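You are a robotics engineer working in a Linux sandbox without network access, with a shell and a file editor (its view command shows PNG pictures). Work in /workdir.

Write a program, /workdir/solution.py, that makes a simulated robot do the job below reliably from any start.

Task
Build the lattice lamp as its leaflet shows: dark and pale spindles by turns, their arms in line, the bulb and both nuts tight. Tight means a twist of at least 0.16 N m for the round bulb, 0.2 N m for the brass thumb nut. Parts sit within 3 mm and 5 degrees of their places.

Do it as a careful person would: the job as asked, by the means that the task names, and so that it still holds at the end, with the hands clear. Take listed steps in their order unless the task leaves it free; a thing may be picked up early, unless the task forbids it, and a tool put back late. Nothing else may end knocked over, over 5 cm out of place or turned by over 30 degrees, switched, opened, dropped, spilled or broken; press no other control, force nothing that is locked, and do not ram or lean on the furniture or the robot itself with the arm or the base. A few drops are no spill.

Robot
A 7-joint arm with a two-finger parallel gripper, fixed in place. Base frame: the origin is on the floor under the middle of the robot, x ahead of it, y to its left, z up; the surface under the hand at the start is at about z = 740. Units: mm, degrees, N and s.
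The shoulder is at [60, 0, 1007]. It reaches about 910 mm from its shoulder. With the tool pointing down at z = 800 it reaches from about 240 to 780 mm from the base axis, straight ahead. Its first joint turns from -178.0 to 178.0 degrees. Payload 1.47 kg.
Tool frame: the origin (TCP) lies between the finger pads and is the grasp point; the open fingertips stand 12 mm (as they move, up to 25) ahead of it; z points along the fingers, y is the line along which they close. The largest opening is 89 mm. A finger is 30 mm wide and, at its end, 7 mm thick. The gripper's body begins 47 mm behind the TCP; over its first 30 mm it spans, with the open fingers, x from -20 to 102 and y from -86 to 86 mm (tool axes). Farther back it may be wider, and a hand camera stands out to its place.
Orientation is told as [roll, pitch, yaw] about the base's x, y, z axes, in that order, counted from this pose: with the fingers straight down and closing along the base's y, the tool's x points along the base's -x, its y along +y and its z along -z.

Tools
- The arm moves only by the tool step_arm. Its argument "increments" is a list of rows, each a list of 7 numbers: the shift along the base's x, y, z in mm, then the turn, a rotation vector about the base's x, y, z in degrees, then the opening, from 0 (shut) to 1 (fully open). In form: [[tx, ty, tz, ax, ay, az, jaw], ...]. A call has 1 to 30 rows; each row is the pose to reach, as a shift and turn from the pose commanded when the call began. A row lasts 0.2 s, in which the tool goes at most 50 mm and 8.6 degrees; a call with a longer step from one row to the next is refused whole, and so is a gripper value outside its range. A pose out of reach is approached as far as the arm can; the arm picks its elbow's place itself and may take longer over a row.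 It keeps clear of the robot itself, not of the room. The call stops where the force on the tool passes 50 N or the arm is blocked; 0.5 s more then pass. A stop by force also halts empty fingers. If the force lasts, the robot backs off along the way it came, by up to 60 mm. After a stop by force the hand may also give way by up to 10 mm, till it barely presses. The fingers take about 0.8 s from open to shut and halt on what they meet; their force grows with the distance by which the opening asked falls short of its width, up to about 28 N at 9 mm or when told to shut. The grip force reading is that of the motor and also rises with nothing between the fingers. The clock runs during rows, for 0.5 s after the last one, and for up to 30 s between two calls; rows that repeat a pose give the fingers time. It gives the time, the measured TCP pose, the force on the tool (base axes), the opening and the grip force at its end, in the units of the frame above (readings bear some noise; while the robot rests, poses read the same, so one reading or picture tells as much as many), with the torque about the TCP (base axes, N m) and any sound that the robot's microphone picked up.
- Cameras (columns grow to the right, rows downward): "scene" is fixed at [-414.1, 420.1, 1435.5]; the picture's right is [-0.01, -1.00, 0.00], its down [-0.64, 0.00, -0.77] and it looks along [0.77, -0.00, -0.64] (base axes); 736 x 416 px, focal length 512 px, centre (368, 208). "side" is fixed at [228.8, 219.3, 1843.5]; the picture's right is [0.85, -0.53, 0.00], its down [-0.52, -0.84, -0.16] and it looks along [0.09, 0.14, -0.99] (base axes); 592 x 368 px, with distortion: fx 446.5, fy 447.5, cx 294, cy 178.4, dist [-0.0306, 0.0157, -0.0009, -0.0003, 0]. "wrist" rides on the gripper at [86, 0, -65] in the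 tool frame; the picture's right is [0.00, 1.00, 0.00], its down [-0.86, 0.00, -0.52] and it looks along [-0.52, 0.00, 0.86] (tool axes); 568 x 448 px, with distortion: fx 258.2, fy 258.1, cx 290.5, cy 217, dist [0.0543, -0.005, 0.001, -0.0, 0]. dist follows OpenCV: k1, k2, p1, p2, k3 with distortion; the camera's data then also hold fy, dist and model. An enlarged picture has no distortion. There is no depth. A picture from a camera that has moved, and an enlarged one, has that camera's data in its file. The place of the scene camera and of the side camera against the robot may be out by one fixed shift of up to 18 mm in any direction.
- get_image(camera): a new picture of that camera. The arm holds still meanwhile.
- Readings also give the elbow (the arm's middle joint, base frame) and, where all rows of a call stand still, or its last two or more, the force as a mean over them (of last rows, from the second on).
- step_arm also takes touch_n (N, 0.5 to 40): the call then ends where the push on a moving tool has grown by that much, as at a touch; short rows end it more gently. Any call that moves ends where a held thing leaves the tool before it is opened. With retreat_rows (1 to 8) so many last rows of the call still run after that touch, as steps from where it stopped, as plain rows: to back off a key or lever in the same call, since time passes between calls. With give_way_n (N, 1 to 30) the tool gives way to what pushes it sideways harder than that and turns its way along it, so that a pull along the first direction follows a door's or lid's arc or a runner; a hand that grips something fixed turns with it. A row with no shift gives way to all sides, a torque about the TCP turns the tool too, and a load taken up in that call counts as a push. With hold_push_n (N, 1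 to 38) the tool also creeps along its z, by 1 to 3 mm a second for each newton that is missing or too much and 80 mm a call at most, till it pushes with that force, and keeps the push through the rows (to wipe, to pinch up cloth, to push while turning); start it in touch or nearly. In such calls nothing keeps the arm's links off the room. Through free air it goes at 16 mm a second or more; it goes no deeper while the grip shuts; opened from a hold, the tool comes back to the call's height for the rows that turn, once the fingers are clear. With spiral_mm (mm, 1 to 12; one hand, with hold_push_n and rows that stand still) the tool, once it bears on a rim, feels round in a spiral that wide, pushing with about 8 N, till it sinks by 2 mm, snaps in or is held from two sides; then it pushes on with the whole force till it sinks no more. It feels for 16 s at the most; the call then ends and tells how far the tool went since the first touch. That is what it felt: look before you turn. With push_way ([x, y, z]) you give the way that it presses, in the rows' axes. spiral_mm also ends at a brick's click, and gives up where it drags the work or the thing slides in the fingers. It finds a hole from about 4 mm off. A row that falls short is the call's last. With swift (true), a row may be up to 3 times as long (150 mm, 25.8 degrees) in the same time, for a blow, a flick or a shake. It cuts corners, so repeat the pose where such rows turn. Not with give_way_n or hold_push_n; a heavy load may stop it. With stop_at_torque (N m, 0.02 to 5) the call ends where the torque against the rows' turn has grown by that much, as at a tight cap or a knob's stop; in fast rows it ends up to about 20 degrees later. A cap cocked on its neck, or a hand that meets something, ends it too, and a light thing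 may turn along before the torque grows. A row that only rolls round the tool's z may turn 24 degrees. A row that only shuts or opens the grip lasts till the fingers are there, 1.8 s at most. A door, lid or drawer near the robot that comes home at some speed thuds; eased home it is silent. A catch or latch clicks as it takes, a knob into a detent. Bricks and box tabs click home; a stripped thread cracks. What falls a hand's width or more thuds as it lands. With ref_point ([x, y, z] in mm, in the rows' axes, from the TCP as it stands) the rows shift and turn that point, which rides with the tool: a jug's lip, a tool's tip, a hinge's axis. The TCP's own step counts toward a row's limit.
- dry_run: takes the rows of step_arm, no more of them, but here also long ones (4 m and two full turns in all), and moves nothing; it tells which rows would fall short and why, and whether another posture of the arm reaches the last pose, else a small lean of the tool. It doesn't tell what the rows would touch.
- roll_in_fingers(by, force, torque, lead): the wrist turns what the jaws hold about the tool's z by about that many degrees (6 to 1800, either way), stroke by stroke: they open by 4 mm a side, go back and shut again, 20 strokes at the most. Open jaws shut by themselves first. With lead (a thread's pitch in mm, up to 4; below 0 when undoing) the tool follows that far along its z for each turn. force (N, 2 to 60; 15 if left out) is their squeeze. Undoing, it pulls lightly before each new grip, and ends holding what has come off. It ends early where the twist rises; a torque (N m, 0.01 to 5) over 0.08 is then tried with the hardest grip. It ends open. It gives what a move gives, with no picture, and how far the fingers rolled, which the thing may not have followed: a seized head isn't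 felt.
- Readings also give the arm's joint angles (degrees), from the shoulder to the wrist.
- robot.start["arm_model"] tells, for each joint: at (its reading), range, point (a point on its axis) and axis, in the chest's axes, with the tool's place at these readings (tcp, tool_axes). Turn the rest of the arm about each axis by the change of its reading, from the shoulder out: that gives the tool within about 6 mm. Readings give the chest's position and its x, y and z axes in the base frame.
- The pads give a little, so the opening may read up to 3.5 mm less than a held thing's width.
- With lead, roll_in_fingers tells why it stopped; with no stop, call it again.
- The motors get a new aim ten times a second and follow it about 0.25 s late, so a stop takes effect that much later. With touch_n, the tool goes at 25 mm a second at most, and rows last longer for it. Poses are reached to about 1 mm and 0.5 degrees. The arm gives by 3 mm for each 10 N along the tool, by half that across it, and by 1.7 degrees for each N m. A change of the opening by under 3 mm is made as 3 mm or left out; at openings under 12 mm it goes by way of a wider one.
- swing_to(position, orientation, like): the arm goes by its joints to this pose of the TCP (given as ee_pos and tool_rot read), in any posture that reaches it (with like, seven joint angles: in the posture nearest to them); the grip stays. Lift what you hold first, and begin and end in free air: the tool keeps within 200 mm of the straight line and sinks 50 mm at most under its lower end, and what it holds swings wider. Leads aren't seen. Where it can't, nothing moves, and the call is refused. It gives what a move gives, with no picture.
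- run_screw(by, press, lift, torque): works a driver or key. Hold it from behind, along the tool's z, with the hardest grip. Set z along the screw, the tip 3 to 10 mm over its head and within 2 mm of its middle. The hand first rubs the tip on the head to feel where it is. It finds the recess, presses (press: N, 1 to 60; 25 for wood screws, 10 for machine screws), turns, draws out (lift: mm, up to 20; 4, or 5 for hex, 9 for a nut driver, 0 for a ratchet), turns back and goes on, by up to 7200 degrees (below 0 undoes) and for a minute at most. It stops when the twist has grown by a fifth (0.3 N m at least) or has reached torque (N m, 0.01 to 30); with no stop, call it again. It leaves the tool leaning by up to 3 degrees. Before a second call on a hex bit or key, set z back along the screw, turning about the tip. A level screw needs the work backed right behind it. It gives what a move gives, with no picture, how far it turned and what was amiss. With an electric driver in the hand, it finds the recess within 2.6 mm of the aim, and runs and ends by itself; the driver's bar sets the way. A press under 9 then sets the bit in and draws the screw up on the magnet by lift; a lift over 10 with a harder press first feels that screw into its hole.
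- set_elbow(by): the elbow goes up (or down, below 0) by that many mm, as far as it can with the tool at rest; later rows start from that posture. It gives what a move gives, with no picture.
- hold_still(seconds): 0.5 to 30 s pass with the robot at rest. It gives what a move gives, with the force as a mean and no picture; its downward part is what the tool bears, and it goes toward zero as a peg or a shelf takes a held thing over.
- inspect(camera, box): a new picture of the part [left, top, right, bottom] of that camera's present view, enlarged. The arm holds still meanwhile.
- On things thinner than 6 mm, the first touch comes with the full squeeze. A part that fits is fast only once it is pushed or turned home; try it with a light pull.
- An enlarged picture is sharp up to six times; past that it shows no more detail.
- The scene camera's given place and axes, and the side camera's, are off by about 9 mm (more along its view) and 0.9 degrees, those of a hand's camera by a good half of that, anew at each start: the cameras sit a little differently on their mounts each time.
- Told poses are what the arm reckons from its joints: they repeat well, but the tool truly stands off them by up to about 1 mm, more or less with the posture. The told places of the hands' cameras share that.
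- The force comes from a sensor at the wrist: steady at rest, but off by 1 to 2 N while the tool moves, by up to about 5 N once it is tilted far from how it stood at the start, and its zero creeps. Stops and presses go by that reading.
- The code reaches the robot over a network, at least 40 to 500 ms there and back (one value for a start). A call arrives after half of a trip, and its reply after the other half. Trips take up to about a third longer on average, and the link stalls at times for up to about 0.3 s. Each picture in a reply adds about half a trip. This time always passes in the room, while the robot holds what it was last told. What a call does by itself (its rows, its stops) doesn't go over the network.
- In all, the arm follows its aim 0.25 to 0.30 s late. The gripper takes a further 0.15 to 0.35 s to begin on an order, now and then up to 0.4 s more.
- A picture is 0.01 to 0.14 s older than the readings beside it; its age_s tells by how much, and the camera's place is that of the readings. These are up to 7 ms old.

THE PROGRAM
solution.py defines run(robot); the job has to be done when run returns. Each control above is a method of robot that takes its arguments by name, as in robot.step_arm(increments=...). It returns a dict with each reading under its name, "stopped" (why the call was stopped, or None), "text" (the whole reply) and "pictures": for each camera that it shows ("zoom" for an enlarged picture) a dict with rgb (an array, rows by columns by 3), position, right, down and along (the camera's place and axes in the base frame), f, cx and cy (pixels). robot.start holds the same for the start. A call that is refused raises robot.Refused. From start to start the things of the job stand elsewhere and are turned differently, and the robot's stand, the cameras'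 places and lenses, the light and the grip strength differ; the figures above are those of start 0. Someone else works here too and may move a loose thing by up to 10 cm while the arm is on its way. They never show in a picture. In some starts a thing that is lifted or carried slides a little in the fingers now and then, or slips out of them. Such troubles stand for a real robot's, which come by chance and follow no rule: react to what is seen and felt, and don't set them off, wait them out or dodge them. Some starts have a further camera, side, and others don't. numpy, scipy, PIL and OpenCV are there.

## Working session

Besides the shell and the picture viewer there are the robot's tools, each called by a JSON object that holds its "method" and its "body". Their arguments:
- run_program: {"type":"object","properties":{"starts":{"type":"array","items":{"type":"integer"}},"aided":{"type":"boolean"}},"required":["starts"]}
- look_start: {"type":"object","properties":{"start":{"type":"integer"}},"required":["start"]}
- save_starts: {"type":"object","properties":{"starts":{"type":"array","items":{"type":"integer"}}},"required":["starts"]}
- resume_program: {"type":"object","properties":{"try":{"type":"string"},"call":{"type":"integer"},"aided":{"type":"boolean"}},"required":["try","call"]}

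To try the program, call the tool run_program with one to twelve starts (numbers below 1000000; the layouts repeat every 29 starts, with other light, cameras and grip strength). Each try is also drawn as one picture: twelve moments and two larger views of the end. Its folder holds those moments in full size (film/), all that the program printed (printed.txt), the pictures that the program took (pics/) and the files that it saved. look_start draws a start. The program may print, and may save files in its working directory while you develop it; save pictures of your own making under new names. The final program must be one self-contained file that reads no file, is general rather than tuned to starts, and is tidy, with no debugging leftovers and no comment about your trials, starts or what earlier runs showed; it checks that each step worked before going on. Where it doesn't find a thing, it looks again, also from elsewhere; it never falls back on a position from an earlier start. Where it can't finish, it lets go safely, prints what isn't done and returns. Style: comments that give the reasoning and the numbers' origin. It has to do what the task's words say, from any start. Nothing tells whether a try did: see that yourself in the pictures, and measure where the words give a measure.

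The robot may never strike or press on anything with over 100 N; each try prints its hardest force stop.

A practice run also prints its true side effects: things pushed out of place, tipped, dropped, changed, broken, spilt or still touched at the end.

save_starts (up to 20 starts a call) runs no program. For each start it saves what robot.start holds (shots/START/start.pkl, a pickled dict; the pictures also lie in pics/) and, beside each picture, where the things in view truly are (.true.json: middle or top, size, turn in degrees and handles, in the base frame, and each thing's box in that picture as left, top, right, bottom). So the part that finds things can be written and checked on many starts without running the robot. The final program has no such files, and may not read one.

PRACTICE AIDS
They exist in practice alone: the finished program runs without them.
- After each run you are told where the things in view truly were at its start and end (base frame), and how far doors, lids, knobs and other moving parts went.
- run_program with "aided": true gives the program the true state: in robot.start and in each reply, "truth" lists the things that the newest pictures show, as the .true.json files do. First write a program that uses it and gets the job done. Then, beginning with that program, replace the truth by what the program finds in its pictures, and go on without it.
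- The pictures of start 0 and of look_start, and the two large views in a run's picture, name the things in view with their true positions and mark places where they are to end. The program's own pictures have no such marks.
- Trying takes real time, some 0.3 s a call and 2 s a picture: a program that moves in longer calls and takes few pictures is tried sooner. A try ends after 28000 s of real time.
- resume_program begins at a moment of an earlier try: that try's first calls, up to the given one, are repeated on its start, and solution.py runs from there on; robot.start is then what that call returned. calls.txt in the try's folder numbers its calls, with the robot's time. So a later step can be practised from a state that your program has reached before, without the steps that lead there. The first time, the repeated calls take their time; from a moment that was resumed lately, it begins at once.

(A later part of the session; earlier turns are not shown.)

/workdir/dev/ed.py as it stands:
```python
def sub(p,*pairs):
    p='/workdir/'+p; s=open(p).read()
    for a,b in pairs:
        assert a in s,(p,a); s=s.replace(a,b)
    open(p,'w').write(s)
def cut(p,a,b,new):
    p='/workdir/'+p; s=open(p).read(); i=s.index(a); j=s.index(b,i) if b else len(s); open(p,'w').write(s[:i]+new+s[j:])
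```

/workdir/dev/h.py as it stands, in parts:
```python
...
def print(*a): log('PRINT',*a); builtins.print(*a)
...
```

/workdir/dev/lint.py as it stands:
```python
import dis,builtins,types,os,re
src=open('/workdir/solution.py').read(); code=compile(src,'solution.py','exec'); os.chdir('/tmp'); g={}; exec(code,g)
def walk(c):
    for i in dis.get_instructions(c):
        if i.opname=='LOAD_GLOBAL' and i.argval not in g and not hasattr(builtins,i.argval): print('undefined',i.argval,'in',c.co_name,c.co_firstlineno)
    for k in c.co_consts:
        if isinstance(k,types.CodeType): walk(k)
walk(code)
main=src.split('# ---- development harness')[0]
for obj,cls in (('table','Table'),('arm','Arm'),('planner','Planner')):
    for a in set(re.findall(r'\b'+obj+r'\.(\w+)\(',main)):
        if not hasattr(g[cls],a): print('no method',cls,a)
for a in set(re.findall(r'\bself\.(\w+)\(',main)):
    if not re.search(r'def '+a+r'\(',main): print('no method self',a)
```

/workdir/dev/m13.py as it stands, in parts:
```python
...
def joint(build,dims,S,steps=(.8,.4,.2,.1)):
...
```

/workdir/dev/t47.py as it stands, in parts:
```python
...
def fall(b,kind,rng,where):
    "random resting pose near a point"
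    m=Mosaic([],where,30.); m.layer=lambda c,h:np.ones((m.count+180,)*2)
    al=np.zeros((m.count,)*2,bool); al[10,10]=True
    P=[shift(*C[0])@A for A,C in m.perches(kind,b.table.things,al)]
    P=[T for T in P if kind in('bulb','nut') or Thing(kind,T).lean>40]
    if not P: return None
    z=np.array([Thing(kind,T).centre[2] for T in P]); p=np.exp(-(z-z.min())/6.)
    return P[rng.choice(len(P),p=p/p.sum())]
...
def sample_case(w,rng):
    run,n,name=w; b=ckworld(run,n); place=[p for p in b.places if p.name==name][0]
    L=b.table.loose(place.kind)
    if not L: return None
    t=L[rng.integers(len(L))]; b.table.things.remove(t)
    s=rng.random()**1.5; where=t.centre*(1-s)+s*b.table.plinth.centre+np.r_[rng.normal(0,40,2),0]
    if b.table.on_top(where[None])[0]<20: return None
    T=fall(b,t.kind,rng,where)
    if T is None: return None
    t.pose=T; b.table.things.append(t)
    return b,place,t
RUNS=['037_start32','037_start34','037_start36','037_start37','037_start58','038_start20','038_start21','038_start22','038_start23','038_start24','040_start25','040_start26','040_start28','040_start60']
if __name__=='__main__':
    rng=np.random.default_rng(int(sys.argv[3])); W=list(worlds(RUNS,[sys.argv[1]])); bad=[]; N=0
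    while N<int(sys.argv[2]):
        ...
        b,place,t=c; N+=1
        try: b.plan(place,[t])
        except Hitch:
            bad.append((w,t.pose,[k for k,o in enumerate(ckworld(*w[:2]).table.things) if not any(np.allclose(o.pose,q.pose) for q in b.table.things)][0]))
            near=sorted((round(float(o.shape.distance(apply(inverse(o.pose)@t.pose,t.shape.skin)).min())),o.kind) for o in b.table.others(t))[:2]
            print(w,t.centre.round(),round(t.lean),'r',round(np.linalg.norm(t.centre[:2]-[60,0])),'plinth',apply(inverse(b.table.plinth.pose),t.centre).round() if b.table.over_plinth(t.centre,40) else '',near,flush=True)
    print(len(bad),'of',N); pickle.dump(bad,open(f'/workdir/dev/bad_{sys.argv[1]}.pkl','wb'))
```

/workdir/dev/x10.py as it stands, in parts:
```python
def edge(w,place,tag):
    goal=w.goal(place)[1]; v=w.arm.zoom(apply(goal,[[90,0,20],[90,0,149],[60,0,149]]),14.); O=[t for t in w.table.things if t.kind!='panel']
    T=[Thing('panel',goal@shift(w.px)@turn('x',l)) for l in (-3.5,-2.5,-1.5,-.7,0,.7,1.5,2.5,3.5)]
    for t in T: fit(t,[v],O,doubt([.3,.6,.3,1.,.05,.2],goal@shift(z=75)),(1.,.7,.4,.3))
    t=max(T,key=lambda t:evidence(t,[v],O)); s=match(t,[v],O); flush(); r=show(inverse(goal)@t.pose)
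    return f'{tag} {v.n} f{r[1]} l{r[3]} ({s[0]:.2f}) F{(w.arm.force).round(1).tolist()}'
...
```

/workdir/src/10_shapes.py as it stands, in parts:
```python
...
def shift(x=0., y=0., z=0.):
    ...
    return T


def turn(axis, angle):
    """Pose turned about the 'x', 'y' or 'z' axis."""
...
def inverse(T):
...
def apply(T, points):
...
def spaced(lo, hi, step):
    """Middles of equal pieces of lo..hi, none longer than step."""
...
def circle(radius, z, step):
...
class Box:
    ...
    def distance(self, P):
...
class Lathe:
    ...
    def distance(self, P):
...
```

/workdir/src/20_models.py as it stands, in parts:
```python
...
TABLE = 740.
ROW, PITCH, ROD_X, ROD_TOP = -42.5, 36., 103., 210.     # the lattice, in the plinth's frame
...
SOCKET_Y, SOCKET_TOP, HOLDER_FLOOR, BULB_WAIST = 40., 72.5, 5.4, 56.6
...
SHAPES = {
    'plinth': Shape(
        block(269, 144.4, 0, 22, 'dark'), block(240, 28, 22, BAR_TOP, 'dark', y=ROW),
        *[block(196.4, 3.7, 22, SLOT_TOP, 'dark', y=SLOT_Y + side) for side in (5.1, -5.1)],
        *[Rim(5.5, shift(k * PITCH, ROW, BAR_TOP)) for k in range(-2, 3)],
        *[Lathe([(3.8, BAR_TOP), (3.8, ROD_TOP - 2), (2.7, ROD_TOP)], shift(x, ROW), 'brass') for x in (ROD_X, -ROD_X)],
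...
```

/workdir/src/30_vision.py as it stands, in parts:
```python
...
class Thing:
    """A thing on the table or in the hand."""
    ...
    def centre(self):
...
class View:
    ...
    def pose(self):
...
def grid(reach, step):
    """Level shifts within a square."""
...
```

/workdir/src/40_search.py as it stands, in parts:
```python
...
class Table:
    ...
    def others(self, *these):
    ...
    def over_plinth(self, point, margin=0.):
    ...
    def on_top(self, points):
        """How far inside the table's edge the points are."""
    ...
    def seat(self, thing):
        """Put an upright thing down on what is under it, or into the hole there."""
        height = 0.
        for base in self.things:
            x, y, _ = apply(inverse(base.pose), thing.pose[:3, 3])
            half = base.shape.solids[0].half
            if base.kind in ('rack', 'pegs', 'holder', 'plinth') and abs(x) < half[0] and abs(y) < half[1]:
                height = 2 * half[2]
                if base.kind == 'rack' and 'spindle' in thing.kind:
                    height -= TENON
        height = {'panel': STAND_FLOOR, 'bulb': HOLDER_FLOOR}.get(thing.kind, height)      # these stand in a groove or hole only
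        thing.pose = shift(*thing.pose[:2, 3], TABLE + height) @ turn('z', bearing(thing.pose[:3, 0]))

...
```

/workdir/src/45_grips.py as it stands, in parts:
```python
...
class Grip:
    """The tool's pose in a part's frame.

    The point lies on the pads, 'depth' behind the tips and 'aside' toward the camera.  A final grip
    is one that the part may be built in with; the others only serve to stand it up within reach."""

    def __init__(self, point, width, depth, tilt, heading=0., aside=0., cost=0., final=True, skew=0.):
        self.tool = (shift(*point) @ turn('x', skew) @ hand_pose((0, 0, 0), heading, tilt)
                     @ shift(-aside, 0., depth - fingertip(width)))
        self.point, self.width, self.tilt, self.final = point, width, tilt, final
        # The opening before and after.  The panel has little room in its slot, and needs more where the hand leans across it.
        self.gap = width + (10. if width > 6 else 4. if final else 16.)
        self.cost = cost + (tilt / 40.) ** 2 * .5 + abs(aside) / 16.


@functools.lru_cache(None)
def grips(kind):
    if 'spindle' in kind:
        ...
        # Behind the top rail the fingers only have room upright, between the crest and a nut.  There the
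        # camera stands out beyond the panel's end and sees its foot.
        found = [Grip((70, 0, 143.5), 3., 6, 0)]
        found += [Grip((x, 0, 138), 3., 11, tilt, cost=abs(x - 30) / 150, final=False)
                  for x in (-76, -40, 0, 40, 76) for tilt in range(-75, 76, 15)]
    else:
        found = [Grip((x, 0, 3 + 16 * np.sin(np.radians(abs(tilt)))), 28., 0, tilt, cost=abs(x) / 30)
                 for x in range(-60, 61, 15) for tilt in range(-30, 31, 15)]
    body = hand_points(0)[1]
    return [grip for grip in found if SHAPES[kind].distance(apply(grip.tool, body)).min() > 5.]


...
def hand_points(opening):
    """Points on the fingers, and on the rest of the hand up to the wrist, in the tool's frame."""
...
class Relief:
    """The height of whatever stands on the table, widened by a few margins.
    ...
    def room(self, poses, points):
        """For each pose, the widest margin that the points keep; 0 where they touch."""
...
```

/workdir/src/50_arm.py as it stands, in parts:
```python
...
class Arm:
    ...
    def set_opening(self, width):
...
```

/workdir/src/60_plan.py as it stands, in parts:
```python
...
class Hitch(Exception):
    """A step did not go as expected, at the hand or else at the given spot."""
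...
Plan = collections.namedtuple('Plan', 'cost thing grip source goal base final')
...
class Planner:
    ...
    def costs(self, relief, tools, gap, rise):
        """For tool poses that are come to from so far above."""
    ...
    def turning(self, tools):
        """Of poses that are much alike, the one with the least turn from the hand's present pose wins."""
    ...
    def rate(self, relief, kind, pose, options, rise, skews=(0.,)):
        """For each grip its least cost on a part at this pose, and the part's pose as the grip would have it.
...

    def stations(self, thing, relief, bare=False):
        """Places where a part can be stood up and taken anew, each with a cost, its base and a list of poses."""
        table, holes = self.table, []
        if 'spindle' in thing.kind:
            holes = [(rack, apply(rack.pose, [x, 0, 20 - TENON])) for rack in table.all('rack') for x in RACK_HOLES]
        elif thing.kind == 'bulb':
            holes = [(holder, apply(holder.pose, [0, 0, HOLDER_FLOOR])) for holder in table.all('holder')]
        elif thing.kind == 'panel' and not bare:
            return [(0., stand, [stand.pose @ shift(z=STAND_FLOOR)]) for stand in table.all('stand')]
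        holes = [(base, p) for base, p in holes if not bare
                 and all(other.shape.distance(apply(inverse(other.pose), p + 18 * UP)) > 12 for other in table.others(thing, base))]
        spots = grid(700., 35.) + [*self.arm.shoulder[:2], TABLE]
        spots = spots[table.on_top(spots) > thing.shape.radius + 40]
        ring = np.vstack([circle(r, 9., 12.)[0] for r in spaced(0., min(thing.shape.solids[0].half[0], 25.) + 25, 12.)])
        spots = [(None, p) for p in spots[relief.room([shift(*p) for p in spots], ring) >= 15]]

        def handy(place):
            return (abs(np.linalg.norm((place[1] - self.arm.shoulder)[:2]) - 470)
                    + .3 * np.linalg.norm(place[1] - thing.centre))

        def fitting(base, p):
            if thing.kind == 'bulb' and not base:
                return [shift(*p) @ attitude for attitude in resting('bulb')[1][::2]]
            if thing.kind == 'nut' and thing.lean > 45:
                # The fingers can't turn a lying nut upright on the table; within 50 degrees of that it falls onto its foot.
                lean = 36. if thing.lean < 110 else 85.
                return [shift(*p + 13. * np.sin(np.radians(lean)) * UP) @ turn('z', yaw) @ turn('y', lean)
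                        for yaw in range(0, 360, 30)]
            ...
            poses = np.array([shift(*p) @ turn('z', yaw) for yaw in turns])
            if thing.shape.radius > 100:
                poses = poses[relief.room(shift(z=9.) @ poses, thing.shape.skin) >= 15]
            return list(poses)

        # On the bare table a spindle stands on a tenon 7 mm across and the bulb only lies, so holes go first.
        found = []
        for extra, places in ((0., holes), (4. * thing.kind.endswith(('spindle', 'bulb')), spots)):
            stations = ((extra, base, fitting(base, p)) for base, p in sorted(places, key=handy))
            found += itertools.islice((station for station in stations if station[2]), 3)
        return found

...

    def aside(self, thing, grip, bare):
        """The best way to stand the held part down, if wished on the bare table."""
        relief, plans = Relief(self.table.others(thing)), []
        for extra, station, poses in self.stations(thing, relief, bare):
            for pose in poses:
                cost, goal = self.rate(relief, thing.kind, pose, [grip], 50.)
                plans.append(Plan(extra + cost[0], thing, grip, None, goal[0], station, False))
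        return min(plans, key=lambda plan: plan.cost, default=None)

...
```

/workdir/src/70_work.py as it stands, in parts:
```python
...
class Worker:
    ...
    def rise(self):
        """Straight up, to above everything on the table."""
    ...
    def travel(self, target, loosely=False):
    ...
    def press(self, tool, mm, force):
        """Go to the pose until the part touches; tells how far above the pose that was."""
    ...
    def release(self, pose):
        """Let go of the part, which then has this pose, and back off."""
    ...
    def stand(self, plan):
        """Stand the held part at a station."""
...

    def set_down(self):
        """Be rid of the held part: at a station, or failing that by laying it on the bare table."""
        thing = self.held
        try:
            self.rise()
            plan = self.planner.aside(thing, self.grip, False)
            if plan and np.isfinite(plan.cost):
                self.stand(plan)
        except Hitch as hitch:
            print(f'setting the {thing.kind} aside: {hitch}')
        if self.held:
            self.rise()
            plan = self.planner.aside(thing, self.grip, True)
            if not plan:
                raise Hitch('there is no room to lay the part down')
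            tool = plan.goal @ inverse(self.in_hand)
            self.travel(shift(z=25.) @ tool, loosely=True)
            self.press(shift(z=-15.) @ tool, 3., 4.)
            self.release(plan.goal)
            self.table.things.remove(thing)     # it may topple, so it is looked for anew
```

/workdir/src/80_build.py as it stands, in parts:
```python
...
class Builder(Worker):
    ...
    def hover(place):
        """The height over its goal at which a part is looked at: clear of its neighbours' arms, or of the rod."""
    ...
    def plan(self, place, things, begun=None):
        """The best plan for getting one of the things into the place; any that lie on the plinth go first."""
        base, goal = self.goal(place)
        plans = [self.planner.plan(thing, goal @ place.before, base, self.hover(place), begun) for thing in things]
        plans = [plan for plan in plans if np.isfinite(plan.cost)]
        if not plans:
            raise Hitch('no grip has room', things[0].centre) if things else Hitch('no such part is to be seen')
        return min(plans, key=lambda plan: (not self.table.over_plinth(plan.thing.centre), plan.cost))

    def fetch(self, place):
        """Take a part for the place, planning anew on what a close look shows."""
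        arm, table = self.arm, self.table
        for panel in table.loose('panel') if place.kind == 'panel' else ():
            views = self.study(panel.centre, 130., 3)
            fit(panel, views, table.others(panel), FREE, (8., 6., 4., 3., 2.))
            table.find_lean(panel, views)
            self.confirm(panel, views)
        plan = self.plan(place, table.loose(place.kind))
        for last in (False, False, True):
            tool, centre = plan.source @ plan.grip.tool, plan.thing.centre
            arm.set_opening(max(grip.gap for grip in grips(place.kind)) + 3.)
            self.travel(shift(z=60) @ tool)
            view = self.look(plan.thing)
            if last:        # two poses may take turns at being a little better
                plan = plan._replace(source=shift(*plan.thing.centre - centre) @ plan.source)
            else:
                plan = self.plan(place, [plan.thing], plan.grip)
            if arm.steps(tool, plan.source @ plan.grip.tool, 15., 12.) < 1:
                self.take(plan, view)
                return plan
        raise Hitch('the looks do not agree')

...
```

```bash
cd /workdir; grep "not seen to sit right\|does not sit right" runs/03*/log.txt runs/04*/log.txt | cut -c1-110; (timeout 280 python3 dev/t47.py nut 60 3 > /tmp/a.txt 2>&1 &  timeout 280 python3 dev/t47.py bulb 60 4 > /tmp/b.txt 2>&1; wait); tail -n 12 /tmp/a.txt /tmp/b.txt | cut -c1-150
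```

```text
runs/030_start3/log.txt:PRINT middle rail: a part under it does not sit right
runs/030_start3/log.txt:PRINT lower spindle 5: the part is not seen to sit right
runs/030_start3/log.txt:PRINT lower spindle 5: the part is not seen to sit right
runs/030_start7/log.txt:PRINT upper spindle 5: the part is not seen to sit right
runs/031_start12/log.txt:PRINT upper right post: the part is not seen to sit right
runs/033_start13/log.txt:PRINT lower spindle 4: the part is not seen to sit right
runs/034_start13/log.txt:PRINT lower spindle 4: the part is not seen to sit right
runs/036_start38/log.txt:PRINT upper spindle 5: the part is not seen to sit right
runs/036_start47/log.txt:PRINT upper left post: the part is not seen to sit right
runs/036_start47/log.txt:PRINT upper spindle 5: the part is not seen to sit right
runs/036_start47/log.txt:PRINT right nut: the part is not seen to sit right
runs/037_start34/log.txt:PRINT lower spindle 4: the part is not seen to sit right
runs/037_start34/log.txt:PRINT left nut: the part is not seen to sit right
runs/037_start36/log.txt:PRINT lower spindle 4: the part is not seen to sit right
runs/037_start37/log.txt:PRINT upper right post: the part is not seen to sit right
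runs/038_start20/log.txt:PRINT right nut: the part is not seen to sit right
runs/038_start20/log.txt:PRINT right nut: the part is not seen to sit right
runs/038_start20/log.txt:PRINT right nut: the part is not seen to sit right
runs/038_start20/log.txt:PRINT right nut: the part is not seen to sit right
runs/038_start20/log.txt:PRINT right nut: the part is not seen to sit right
runs/038_start20/log.txt:PRINT right nut: the part is not seen to sit right
runs/038_start21/log.txt:PRINT left nut: the part is not seen to sit right
runs/038_start21/log.txt:PRINT left nut: the part is not seen to sit right
runs/038_start22/log.txt:PRINT upper right post: the part is not seen to sit right
runs/040_start26/log.txt:PRINT upper left post: the part is not seen to sit right
==> /tmp/a.txt <==
('037_start36', 776, 'right nut') [387. 228. 752.] 0 r 398 plinth [  12. -103.   13.] [(18, 'plinth'), (45, 'dark spindle')]
('038_start20', 815, 'right nut') [ 429. -253.  790.] 135 r 447 plinth [38. -8. 51.] [(0, 'plinth'), (10, 'pale spindle')]
('038_start20', 996, 'right nut') [ 333. -271.  753.] 105 r 384 plinth [  46. -106.   13.] [(20, 'plinth'), (47, 'pale spindle')]
('038_start20', 996, 'right nut') [ 425. -330.  790.] 120 r 492 plinth [114. -19.  51.] [(0, 'plinth'), (3, 'post')]
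('038_start22', 691, 'right nut') [571. 134. 774.] 180 r 528 plinth [-71.  44.  34.] [(0, 'plinth'), (55, 'bulb')]
('040_start28', 862, 'right nut') [494. 189. 755.] 75 r 474 plinth [ 28. -93.  15.] [(6, 'plinth'), (32, 'pale spindle')]
('038_start20', 875, 'right nut') [ 415. -339.  794.] 180 r 491 plinth [122. -29.  54.] [(-1, 'post'), (0, 'plinth')]
('040_start26', 773, 'right nut') [ 490. -113.  781.] 15 r 444 plinth [27. 28. 39.] [(1, 'plinth'), (14, 'bulb')]
('037_start34', 805, 'left nut') [608. 137. 752.] 120 r 565 plinth [ 160. -105.   11.] [(8, 'rack'), (28, 'plinth')]
('038_start23', 718, 'right nut') [596. 163. 787.] 150 r 560 plinth [116. -19.  48.] [(1, 'plinth'), (4, 'post')]
('040_start25', 738, 'right nut') [480. 148. 774.] 90 r 445 plinth [-15. -74.  35.] [(0, 'plinth'), (20, 'dark spindle')]
36 of 60

==> /tmp/b.txt <==
('040_start60', 71, 'bulb') [ 380. -165.  759.] 75 r 360 plinth [-117. -109.   19.] [(6, 'plinth'), (9, 'pale spindle')]
('037_start37', 69, 'bulb') [536.  96. 777.] 120 r 486 plinth [ 72. -89.  37.] [(0, 'top rail'), (1, 'plinth')]
('040_start60', 71, 'bulb') [ 273. -421.  779.] 165 r 471 plinth  [(34, 'holder'), (86, 'pale spindle')]
('037_start58', 70, 'bulb') [581. 301. 777.] 150 r 602 plinth [158.  45.  37.] [(2, 'plinth'), (17, 'stand')]
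('038_start20', 70, 'bulb') [ 526. -600.  775.] 135 r 760 plinth  [(2, 'rack'), (5, 'pale spindle')]
('040_start25', 69, 'bulb') [687. -70. 759.] 75 r 631 plinth  [(5, 'nut'), (8, 'holder')]
6 of 60
```

```bash
cd /workdir; python3 - <<'EOF'
exec(open('dev/ed.py').read())
sub('src/45_grips.py',
('''    is one that the part may be built in with; the others only serve to stand it up within reach."""

    def __init__(self, point, width, depth, tilt, heading=0., aside=0., cost=0., final=True, skew=0.):
''','''    is one that the part may be built in with; the others only serve to stand it up within reach."""
    rough = False

    def __init__(self, point, width, depth, tilt, heading=0., aside=0., cost=0., final=True, skew=0.):
'''),
('''@functools.lru_cache(None)
def grips(kind):''','''class RoughGrip(Grip):
    """A grip with the pads' very tips, which only serves to lift a fallen part out of a corner."""
    rough = True

    def __init__(self, height, width, tilt, heading, aside, skew=0.):
        super().__init__((0, 0, height), width, 4., tilt, heading, aside, final=False, skew=skew)
        self.gap, self.cost = width + 7., abs(aside) / 16.


def fitting_grips(kind, found):
    """Those of the grips in which only the pads touch the part."""
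    return [grip for grip in found if SHAPES[kind].distance(apply(grip.tool, hand_points(0)[1])).min() > 5.
            and not (grip.rough and SHAPES[kind].distance(apply(grip.tool, hand_points(round(grip.width))[0])).min() < -.8)]


@functools.lru_cache(None)
def rough_grips(kind):
    """Lists of grips of one width each: across any bulge from any side, and for a long part by its two ends."""
    bulges = {'post': (23.6, (31, 49, 60)), 'spindle': (16.6, (59, 69)), 'nut': (26., (7,)), 'bulb': (44.8, (BULB_WAIST,))}
    if kind.split()[-1] not in bulges:
        return []
    (width, heights), length, armed = bulges[kind.split()[-1]], 2 * SHAPES[kind].centre[2], 'spindle' in kind
    found = [[RoughGrip(height, width, tilt, heading, aside) for height in heights for tilt in range(-180, 180, 15)
              for heading in (range(30, 151, 30) if armed else [0]) for aside in (-11, 0, 11)]]
    if armed or kind == 'post':
        found.append([RoughGrip(length / 2, length, tilt, 0., aside, 90.)
                      for tilt in (range(-60, 61, 15) if armed else [0]) for aside in (-11, -5, 0, 5, 11)])
    return [fitting_grips(kind, options) for options in found]


@functools.lru_cache(None)
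def grips(kind):'''),
('''    body = hand_points(0)[1]
    return [grip for grip in found if SHAPES[kind].distance(apply(grip.tool, body)).min() > 5.]
''','''    return fitting_grips(kind, found)
'''))
sub('src/60_plan.py',
('''        spots = grid(700., 35.) + [*self.arm.shoulder[:2], TABLE]
        spots = spots[table.on_top(spots) > thing.shape.radius + 40]
        ring = np.vstack([circle(r, 9., 12.)[0] for r in spaced(0., min(thing.shape.solids[0].half[0], 25.) + 25, 12.)])
        spots = [(None, p) for p in spots[relief.room([shift(*p) for p in spots], ring) >= 15]]

        def handy(place):
            return (abs(np.linalg.norm((place[1] - self.arm.shoulder)[:2]) - 470)
                    + .3 * np.linalg.norm(place[1] - thing.centre))
''','''        spots = [(None, p) for p in self.open_spots(thing, relief, min(thing.shape.solids[0].half[0], 25.) + 25)]
'''),
('for base, p in sorted(places, key=handy))','for base, p in sorted(places, key=lambda place: self.detour(thing, place[1])))'),
('''    def stations(self, thing, relief, bare=False):''','''    def detour(self, thing, spot):
        """The arm works best at 470 mm from its first joint."""
        return abs(np.linalg.norm((spot - self.arm.shoulder)[:2]) - 470) + .3 * np.linalg.norm(spot - thing.centre)

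    def open_spots(self, thing, relief, radius):
        """Points of the table that are bare for so far round and away from its edge."""
        spots = grid(700., 35.) + [*self.arm.shoulder[:2], TABLE]
        spots = spots[self.table.on_top(spots) > thing.shape.radius + 40]
        disc = np.vstack([circle(r, 9., 12.)[0] for r in spaced(0., radius, 12.)])
        return list(spots[relief.room([shift(*p) for p in spots], disc) >= 15])

    def stations(self, thing, relief, bare=False):'''),
('''    def aside(self, thing, grip, bare):
        """The best way to stand the held part down, if wished on the bare table."""
        relief, plans = Relief(self.table.others(thing)), []
        for extra, station, poses in self.stations(thing, relief, bare):
''','''    def rescue(self, thing, begun=None):
        """The best way to lift a fallen part out of a corner and lay it in the open."""
        relief, best = Relief(self.table.others(thing)), Plan(np.inf, thing, *[None] * 4, False)
        for options in rough_grips(thing.kind):
            cost, sources = self.rate(relief, thing.kind, thing.pose, options, 50.)
            cost += [grip.cost + self.failures[thing, grip] - 2.5 * (grip is begun) for grip in options]
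            k = cost.argmin()
            best = best._replace(cost=cost[k], grip=options[k], source=sources[k]) if cost[k] < best.cost else best
        return best

    def lay_out(self, thing, in_hand, gap):
        """A pose on the open table for a held part, leaning as it does now; a round one needs room to roll."""
        relief = Relief(self.table.others(thing))
        attitude = shift(*-thing.centre) @ thing.pose
        attitude = shift(z=-apply(attitude, thing.shape.skin)[:, 2].min()) @ attitude
        for radius in thing.shape.radius + np.array([55., 35., 15.]):
            spots = sorted(self.open_spots(thing, relief, radius), key=lambda spot: self.detour(thing, spot))
            for spot in spots[:12]:
                tools = np.array([shift(*spot) @ turn('z', yaw) @ attitude @ inverse(in_hand) for yaw in range(0, 360, 30)])
                cost = self.costs(relief, shift(z=3.) @ tools, gap, 50.) + self.turning(tools)
                if cost.min() < 6.:
                    return tools[cost.argmin()] @ in_hand
        raise Hitch('there is no room to lay the part down')

    def aside(self, thing, grip):
        """The best way to stand the held part down."""
        relief, plans = Relief(self.table.others(thing)), []
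        for extra, station, poses in self.stations(thing, relief):
'''))
cut('src/70_work.py','    def set_down(self):',None,'''    def lay_down(self):
        """Lay the held part on the open table by feel; it may topple or roll, so it is looked for anew."""
        thing, goal = self.held, self.planner.lay_out(self.held, self.in_hand, self.grip.gap)
        tool = goal @ inverse(self.in_hand)
        self.travel(shift(z=45.) @ tool, loosely=True)
        self.press(shift(z=-15.) @ tool, 3., 4.)
        self.release(goal)
        self.table.things.remove(thing)

    def set_down(self):
        """Be rid of the held part: at a station, or failing that by laying it down."""
        try:
            self.rise()
            plan = self.planner.aside(self.held, self.grip)
            if plan and np.isfinite(plan.cost) and not self.grip.rough:
                self.stand(plan)
        except Hitch as hitch:
            print(f'setting a part aside: {hitch}')
        if self.held:
            self.rise()
            self.lay_down()
''')
sub('src/80_build.py',
('''        """The best plan for getting one of the things into the place; any that lie on the plinth go first."""
        base, goal = self.goal(place)
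        plans = [self.planner.plan(thing, goal @ place.before, base, self.hover(place), begun) for thing in things]
        plans = [plan for plan in plans if np.isfinite(plan.cost)]
        if not plans:
            raise Hitch('no grip has room', things[0].centre) if things else Hitch('no such part is to be seen')
        return min(plans, key=lambda plan: (not self.table.over_plinth(plan.thing.centre), plan.cost))
''','''        """The best plan for getting one of the things into the place; any that have fallen on or by the plinth go first."""
        base, goal = self.goal(place)
        for group in ([thing for thing in things if self.table.over_plinth(thing.centre, 45. * (thing.lean > 20))], things):
            for planned in (lambda thing: self.planner.plan(thing, goal @ place.before, base, self.hover(place), begun),
                            lambda thing: self.planner.rescue(thing, begun)):
                plans = [plan for plan in map(planned, group) if np.isfinite(plan.cost)]
                if plans:
                    return min(plans, key=lambda plan: plan.cost)
        raise Hitch('no grip has room', things[0].centre) if things else Hitch('no such part is to be seen')
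'''),
('''            arm.set_opening(max(grip.gap for grip in grips(place.kind)) + 3.)''','''            arm.set_opening(plan.grip.gap if plan.grip.rough else max(grip.gap for grip in grips(place.kind)) + 3.)'''),
('''                    break
                self.stand(plan)
''','''                    break
                if plan.grip.rough:
                    self.lay_down()
                    raise Hitch('the part was laid in the open and is looked for anew')
                self.stand(plan)
'''))
sub('src/40_search.py',('''        height = 0.
        for base in self.things:
            x, y, _ = apply(inverse(base.pose), thing.pose[:3, 3])
            half = base.shape.solids[0].half
''','''        height = 0.
        for base in self.things:
            x, y, z = apply(inverse(base.pose), thing.pose[:3, 3])
            half = base.shape.solids[0].half
            if base is self.plinth and abs(x) < half[0] and abs(y - ROW) < 14. and z > 28.:
                height = z      # it stands somewhere in the lattice
            el'''+'XX'),('            elXX            if base.kind in','            elif base.kind in'))
sub('dev/t47.py',("        try: b.plan(place,[t])","        try: p=b.plan(place,[t]); rough+=p.grip.rough; p.grip.rough and (setattr(t,'pose',p.source),b.planner.lay_out(t,inverse(p.grip.tool),p.grip.gap))"),("bad=[]; N=0","bad=[]; N=rough=0"),("print(len(bad),'of',N)","print(len(bad),'of',N,'rough',rough)"),
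("except Hitch:","except Hitch as e:"),("print(w,t.centre","print(str(e)[:8],w,t.centre"),
("    t.pose=T; b.table.things.append(t)\n","    t.pose=T\n    if min(o.shape.distance(apply(inverse(o.pose)@t.pose,t.shape.skin)).min() for o in b.table.things)<-1.5 or t.centre[2]>TABLE+49: return None\n    b.table.things.append(t)\n"),
("if kind in('bulb','nut') or Thing","if kind=='bulb' or kind=='nut' and round(Thing(kind,T).lean) in (0,90,135) or kind!='nut' and Thing"),("f'/workdir/dev/bad_","f'/workdir/dev/bad2_"))
EOF
grep -n "def seat" -A18 src/40_search.py; python3 - <<'EOF'
exec(open('/workdir/dev/dv.py').read())
for k in ('post','dark spindle','nut','bulb'):
    t0=time.time(); print(k,[len(o) for o in rough_grips(k)],time.time()-t0)
EOF
(timeout 500 python3 dev/t47.py nut 60 3 > /tmp/a.txt 2>&1 &  timeout 500 python3 dev/t47.py spindle 80 4 > /tmp/b.txt 2>&1; wait); tail -n 22 /tmp/a.txt /tmp/b.txt | cut -c1-150
```

```text
229:    def seat(self, thing):
230-        """Put an upright thing down on what is under it, or into the hole there."""
231-        height = 0.
232-        for base in self.things:
233-            x, y, z = apply(inverse(base.pose), thing.pose[:3, 3])
234-            half = base.shape.solids[0].half
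235-            if base is self.plinth and abs(x) < half[0] and abs(y - ROW) < 14. and z > 28.:
236-                height = z      # it stands somewhere in the lattice
237-            elif base.kind in ('rack', 'pegs', 'holder', 'plinth') and abs(x) < half[0] and abs(y) < half[1]:
238-                height = 2 * half[2]
239-                if base.kind == 'rack' and 'spindle' in thing.kind:
240-                    height -= TENON
241-        height = {'panel': STAND_FLOOR, 'bulb': HOLDER_FLOOR}.get(thing.kind, height)      # these stand in a groove or hole only
242-        thing.pose = shift(*thing.pose[:2, 3], TABLE + height) @ turn('z', bearing(thing.pose[:3, 0]))
243-
244-    def settle(self, thing, views, reach, leans=()):
245-        """Fit a thing whose place is known to within the reach; tells how well its edges then agree."""
246-        others, views = self.others(thing), nearest_views(views, thing)
247-        upright = thing.lean < 20
post [216, 5] 0.050710439682006836
dark spindle [384, 45] 0.4839918613433838
nut [72] 0.01632976531982422
bulb [72] 0.01631617546081543
==> /tmp/a.txt <==
no grip  ('037_start36', 744, 'left nut') [477. 282. 788.] 90 r 503 plinth [38. -2. 49.] [(0, 'plinth'), (22, 'pale spindle')]
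no grip  ('040_start25', 690, 'left nut') [733. -81. 753.] 90 r 677 plinth  [(8, 'rack'), (18, 'holder')]
there is ('040_start28', 818, 'right nut') [512. 184. 761.] 90 r 488 plinth [ 44. -84.  21.] [(-1, 'plinth'), (26, 'pale spindle')]
no grip  ('038_start20', 935, 'right nut') [ 453. -303.  774.] 90 r 496 plinth [90. 11. 35.] [(0, 'plinth'), (33, 'post')]
no grip  ('038_start21', 845, 'right nut') [ 391. -229.  751.] 135 r 403 plinth [ 29. -96.  12.] [(10, 'plinth'), (37, 'pale spindle')]
no grip  ('037_start32', 658, 'left nut') [436. -60. 753.] 90 r 381 plinth [-10. -88.  14.] [(3, 'plinth'), (30, 'dark spindle')]
there is ('038_start20', 641, 'left nut') [ 384. -348.  785.] 135 r 475 plinth [129. -62.  45.] [(1, 'plinth'), (7, 'post')]
no grip  ('038_start20', 875, 'right nut') [ 472. -236.  787.] 90 r 475 plinth [25. 37. 48.] [(2, 'plinth'), (12, 'bulb')]
there is ('037_start32', 658, 'left nut') [448. -70. 772.] 135 r 395 plinth [  2. -77.  33.] [(0, 'plinth'), (18, 'dark spindle')]
there is ('038_start23', 718, 'right nut') [596. 163. 787.] 135 r 560 plinth [116. -19.  48.] [(1, 'plinth'), (5, 'post')]
there is ('040_start25', 738, 'right nut') [480. 148. 773.] 90 r 445 plinth [-15. -74.  35.] [(1, 'plinth'), (20, 'dark spindle')]
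there is ('038_start21', 715, 'left nut') [ 426. -329.  787.] 135 r 492 plinth [130. -60.  48.] [(0, 'plinth'), (7, 'post')]
there is ('038_start20', 676, 'right nut') [ 437. -339.  772.] 135 r 507 plinth [124.  -9.  33.] [(0, 'plinth'), (12, 'post')]
no grip  ('038_start21', 715, 'left nut') [ 501. -186.  778.] 0 r 479 plinth [-13.  14.  39.] [(1, 'plinth'), (16, 'bulb')]
no grip  ('037_start34', 805, 'left nut') [591. 164. 751.] 135 r 556 plinth [131. -93.  10.] [(7, 'plinth'), (16, 'rack')]
no grip  ('038_start21', 715, 'left nut') [ 389. -296.  752.] 0 r 443 plinth [ 97. -97.  14.] [(12, 'plinth'), (30, 'post')]
16 of 60 rough 13

==> /tmp/b.txt <==
no grip  ('037_start37', 582, 'upper spindle 2') [537. 224. 785.] 68 r 527 plinth [-11.   8.  45.] [(1, 'plinth'), (13, 'bulb')]
no grip  ('040_start28', 587, 'upper spindle 1') [598. 243. 771.] 90 r 591 plinth [63. 19. 31.] [(0, 'plinth'), (26, 'bulb')]
no grip  ('040_start25', 421, 'upper spindle 5') [814. -13. 749.] 90 r 754 plinth  [(10, 'rack'), (21, 'stand')]
no grip  ('037_start37', 302, 'lower spindle 2') [553. 203. 785.] 68 r 533 plinth [14.  3. 45.] [(0, 'plinth'), (19, 'bulb')]
there is ('037_start37', 244, 'lower spindle 4') [514. 129. 770.] 90 r 472 plinth [ 34. -78.  31.] [(0, 'plinth'), (22, 'top rail')]
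no grip  ('040_start25', 479, 'upper spindle 4') [516. 200. 788.] 90 r 498 plinth [-27. -12.  49.] [(0, 'plinth'), (10, 'pale spindle')]
no grip  ('037_start32', 551, 'upper spindle 2') [507. 129. 749.] 90 r 465 plinth  [(2, 'pegs'), (4, 'rack')]
there is ('040_start60', 265, 'lower spindle 4') [ 422. -143.  766.] 98 r 390 plinth [-75. -88.  27.] [(1, 'plinth'), (18, 'post')]
there is ('037_start36', 299, 'lower spindle 1') [400. 355. 789.] 90 r 492 plinth [-68.  -4.  49.] [(0, 'plinth'), (12, 'post')]
no grip  ('038_start23', 185, 'lower spindle 5') [507. 292. 781.] 75 r 534 plinth [-36.  14.  42.] [(0, 'plinth'), (11, 'bulb')]
10 of 80 rough 24
```

```bash
cd /workdir && ls && wc -l src/*.py && cat build.sh
```

```text
build.sh
dev
dg.sh
pics
runs
shots
solution.py
src
src_bak_1010
src_bak_1130
start0
v
   230 src/10_shapes.py
   100 src/20_models.py
   319 src/30_vision.py
   413 src/40_search.py
   144 src/45_grips.py
   181 src/50_arm.py
   269 src/60_plan.py
   365 src/70_work.py
   416 src/80_build.py
  2437 total
# [ONLY="['panel']"] build.sh [dev script] [run checkpoint]
cd /workdir; if [ -z "$1" ]; then cat src/*.py > solution.py; else cat src/*.py dev/h.py dev/$1.py > solution.py; fi
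if [ -n "$2" ]; then sed -i "s/^CK=None/CK=('$2',$3)/" solution.py; fi
if [ -n "$ONLY" ]; then sed -i "s/^ONLY=None/ONLY=$ONLY/" solution.py; fi
python3 dev/lint.py
```

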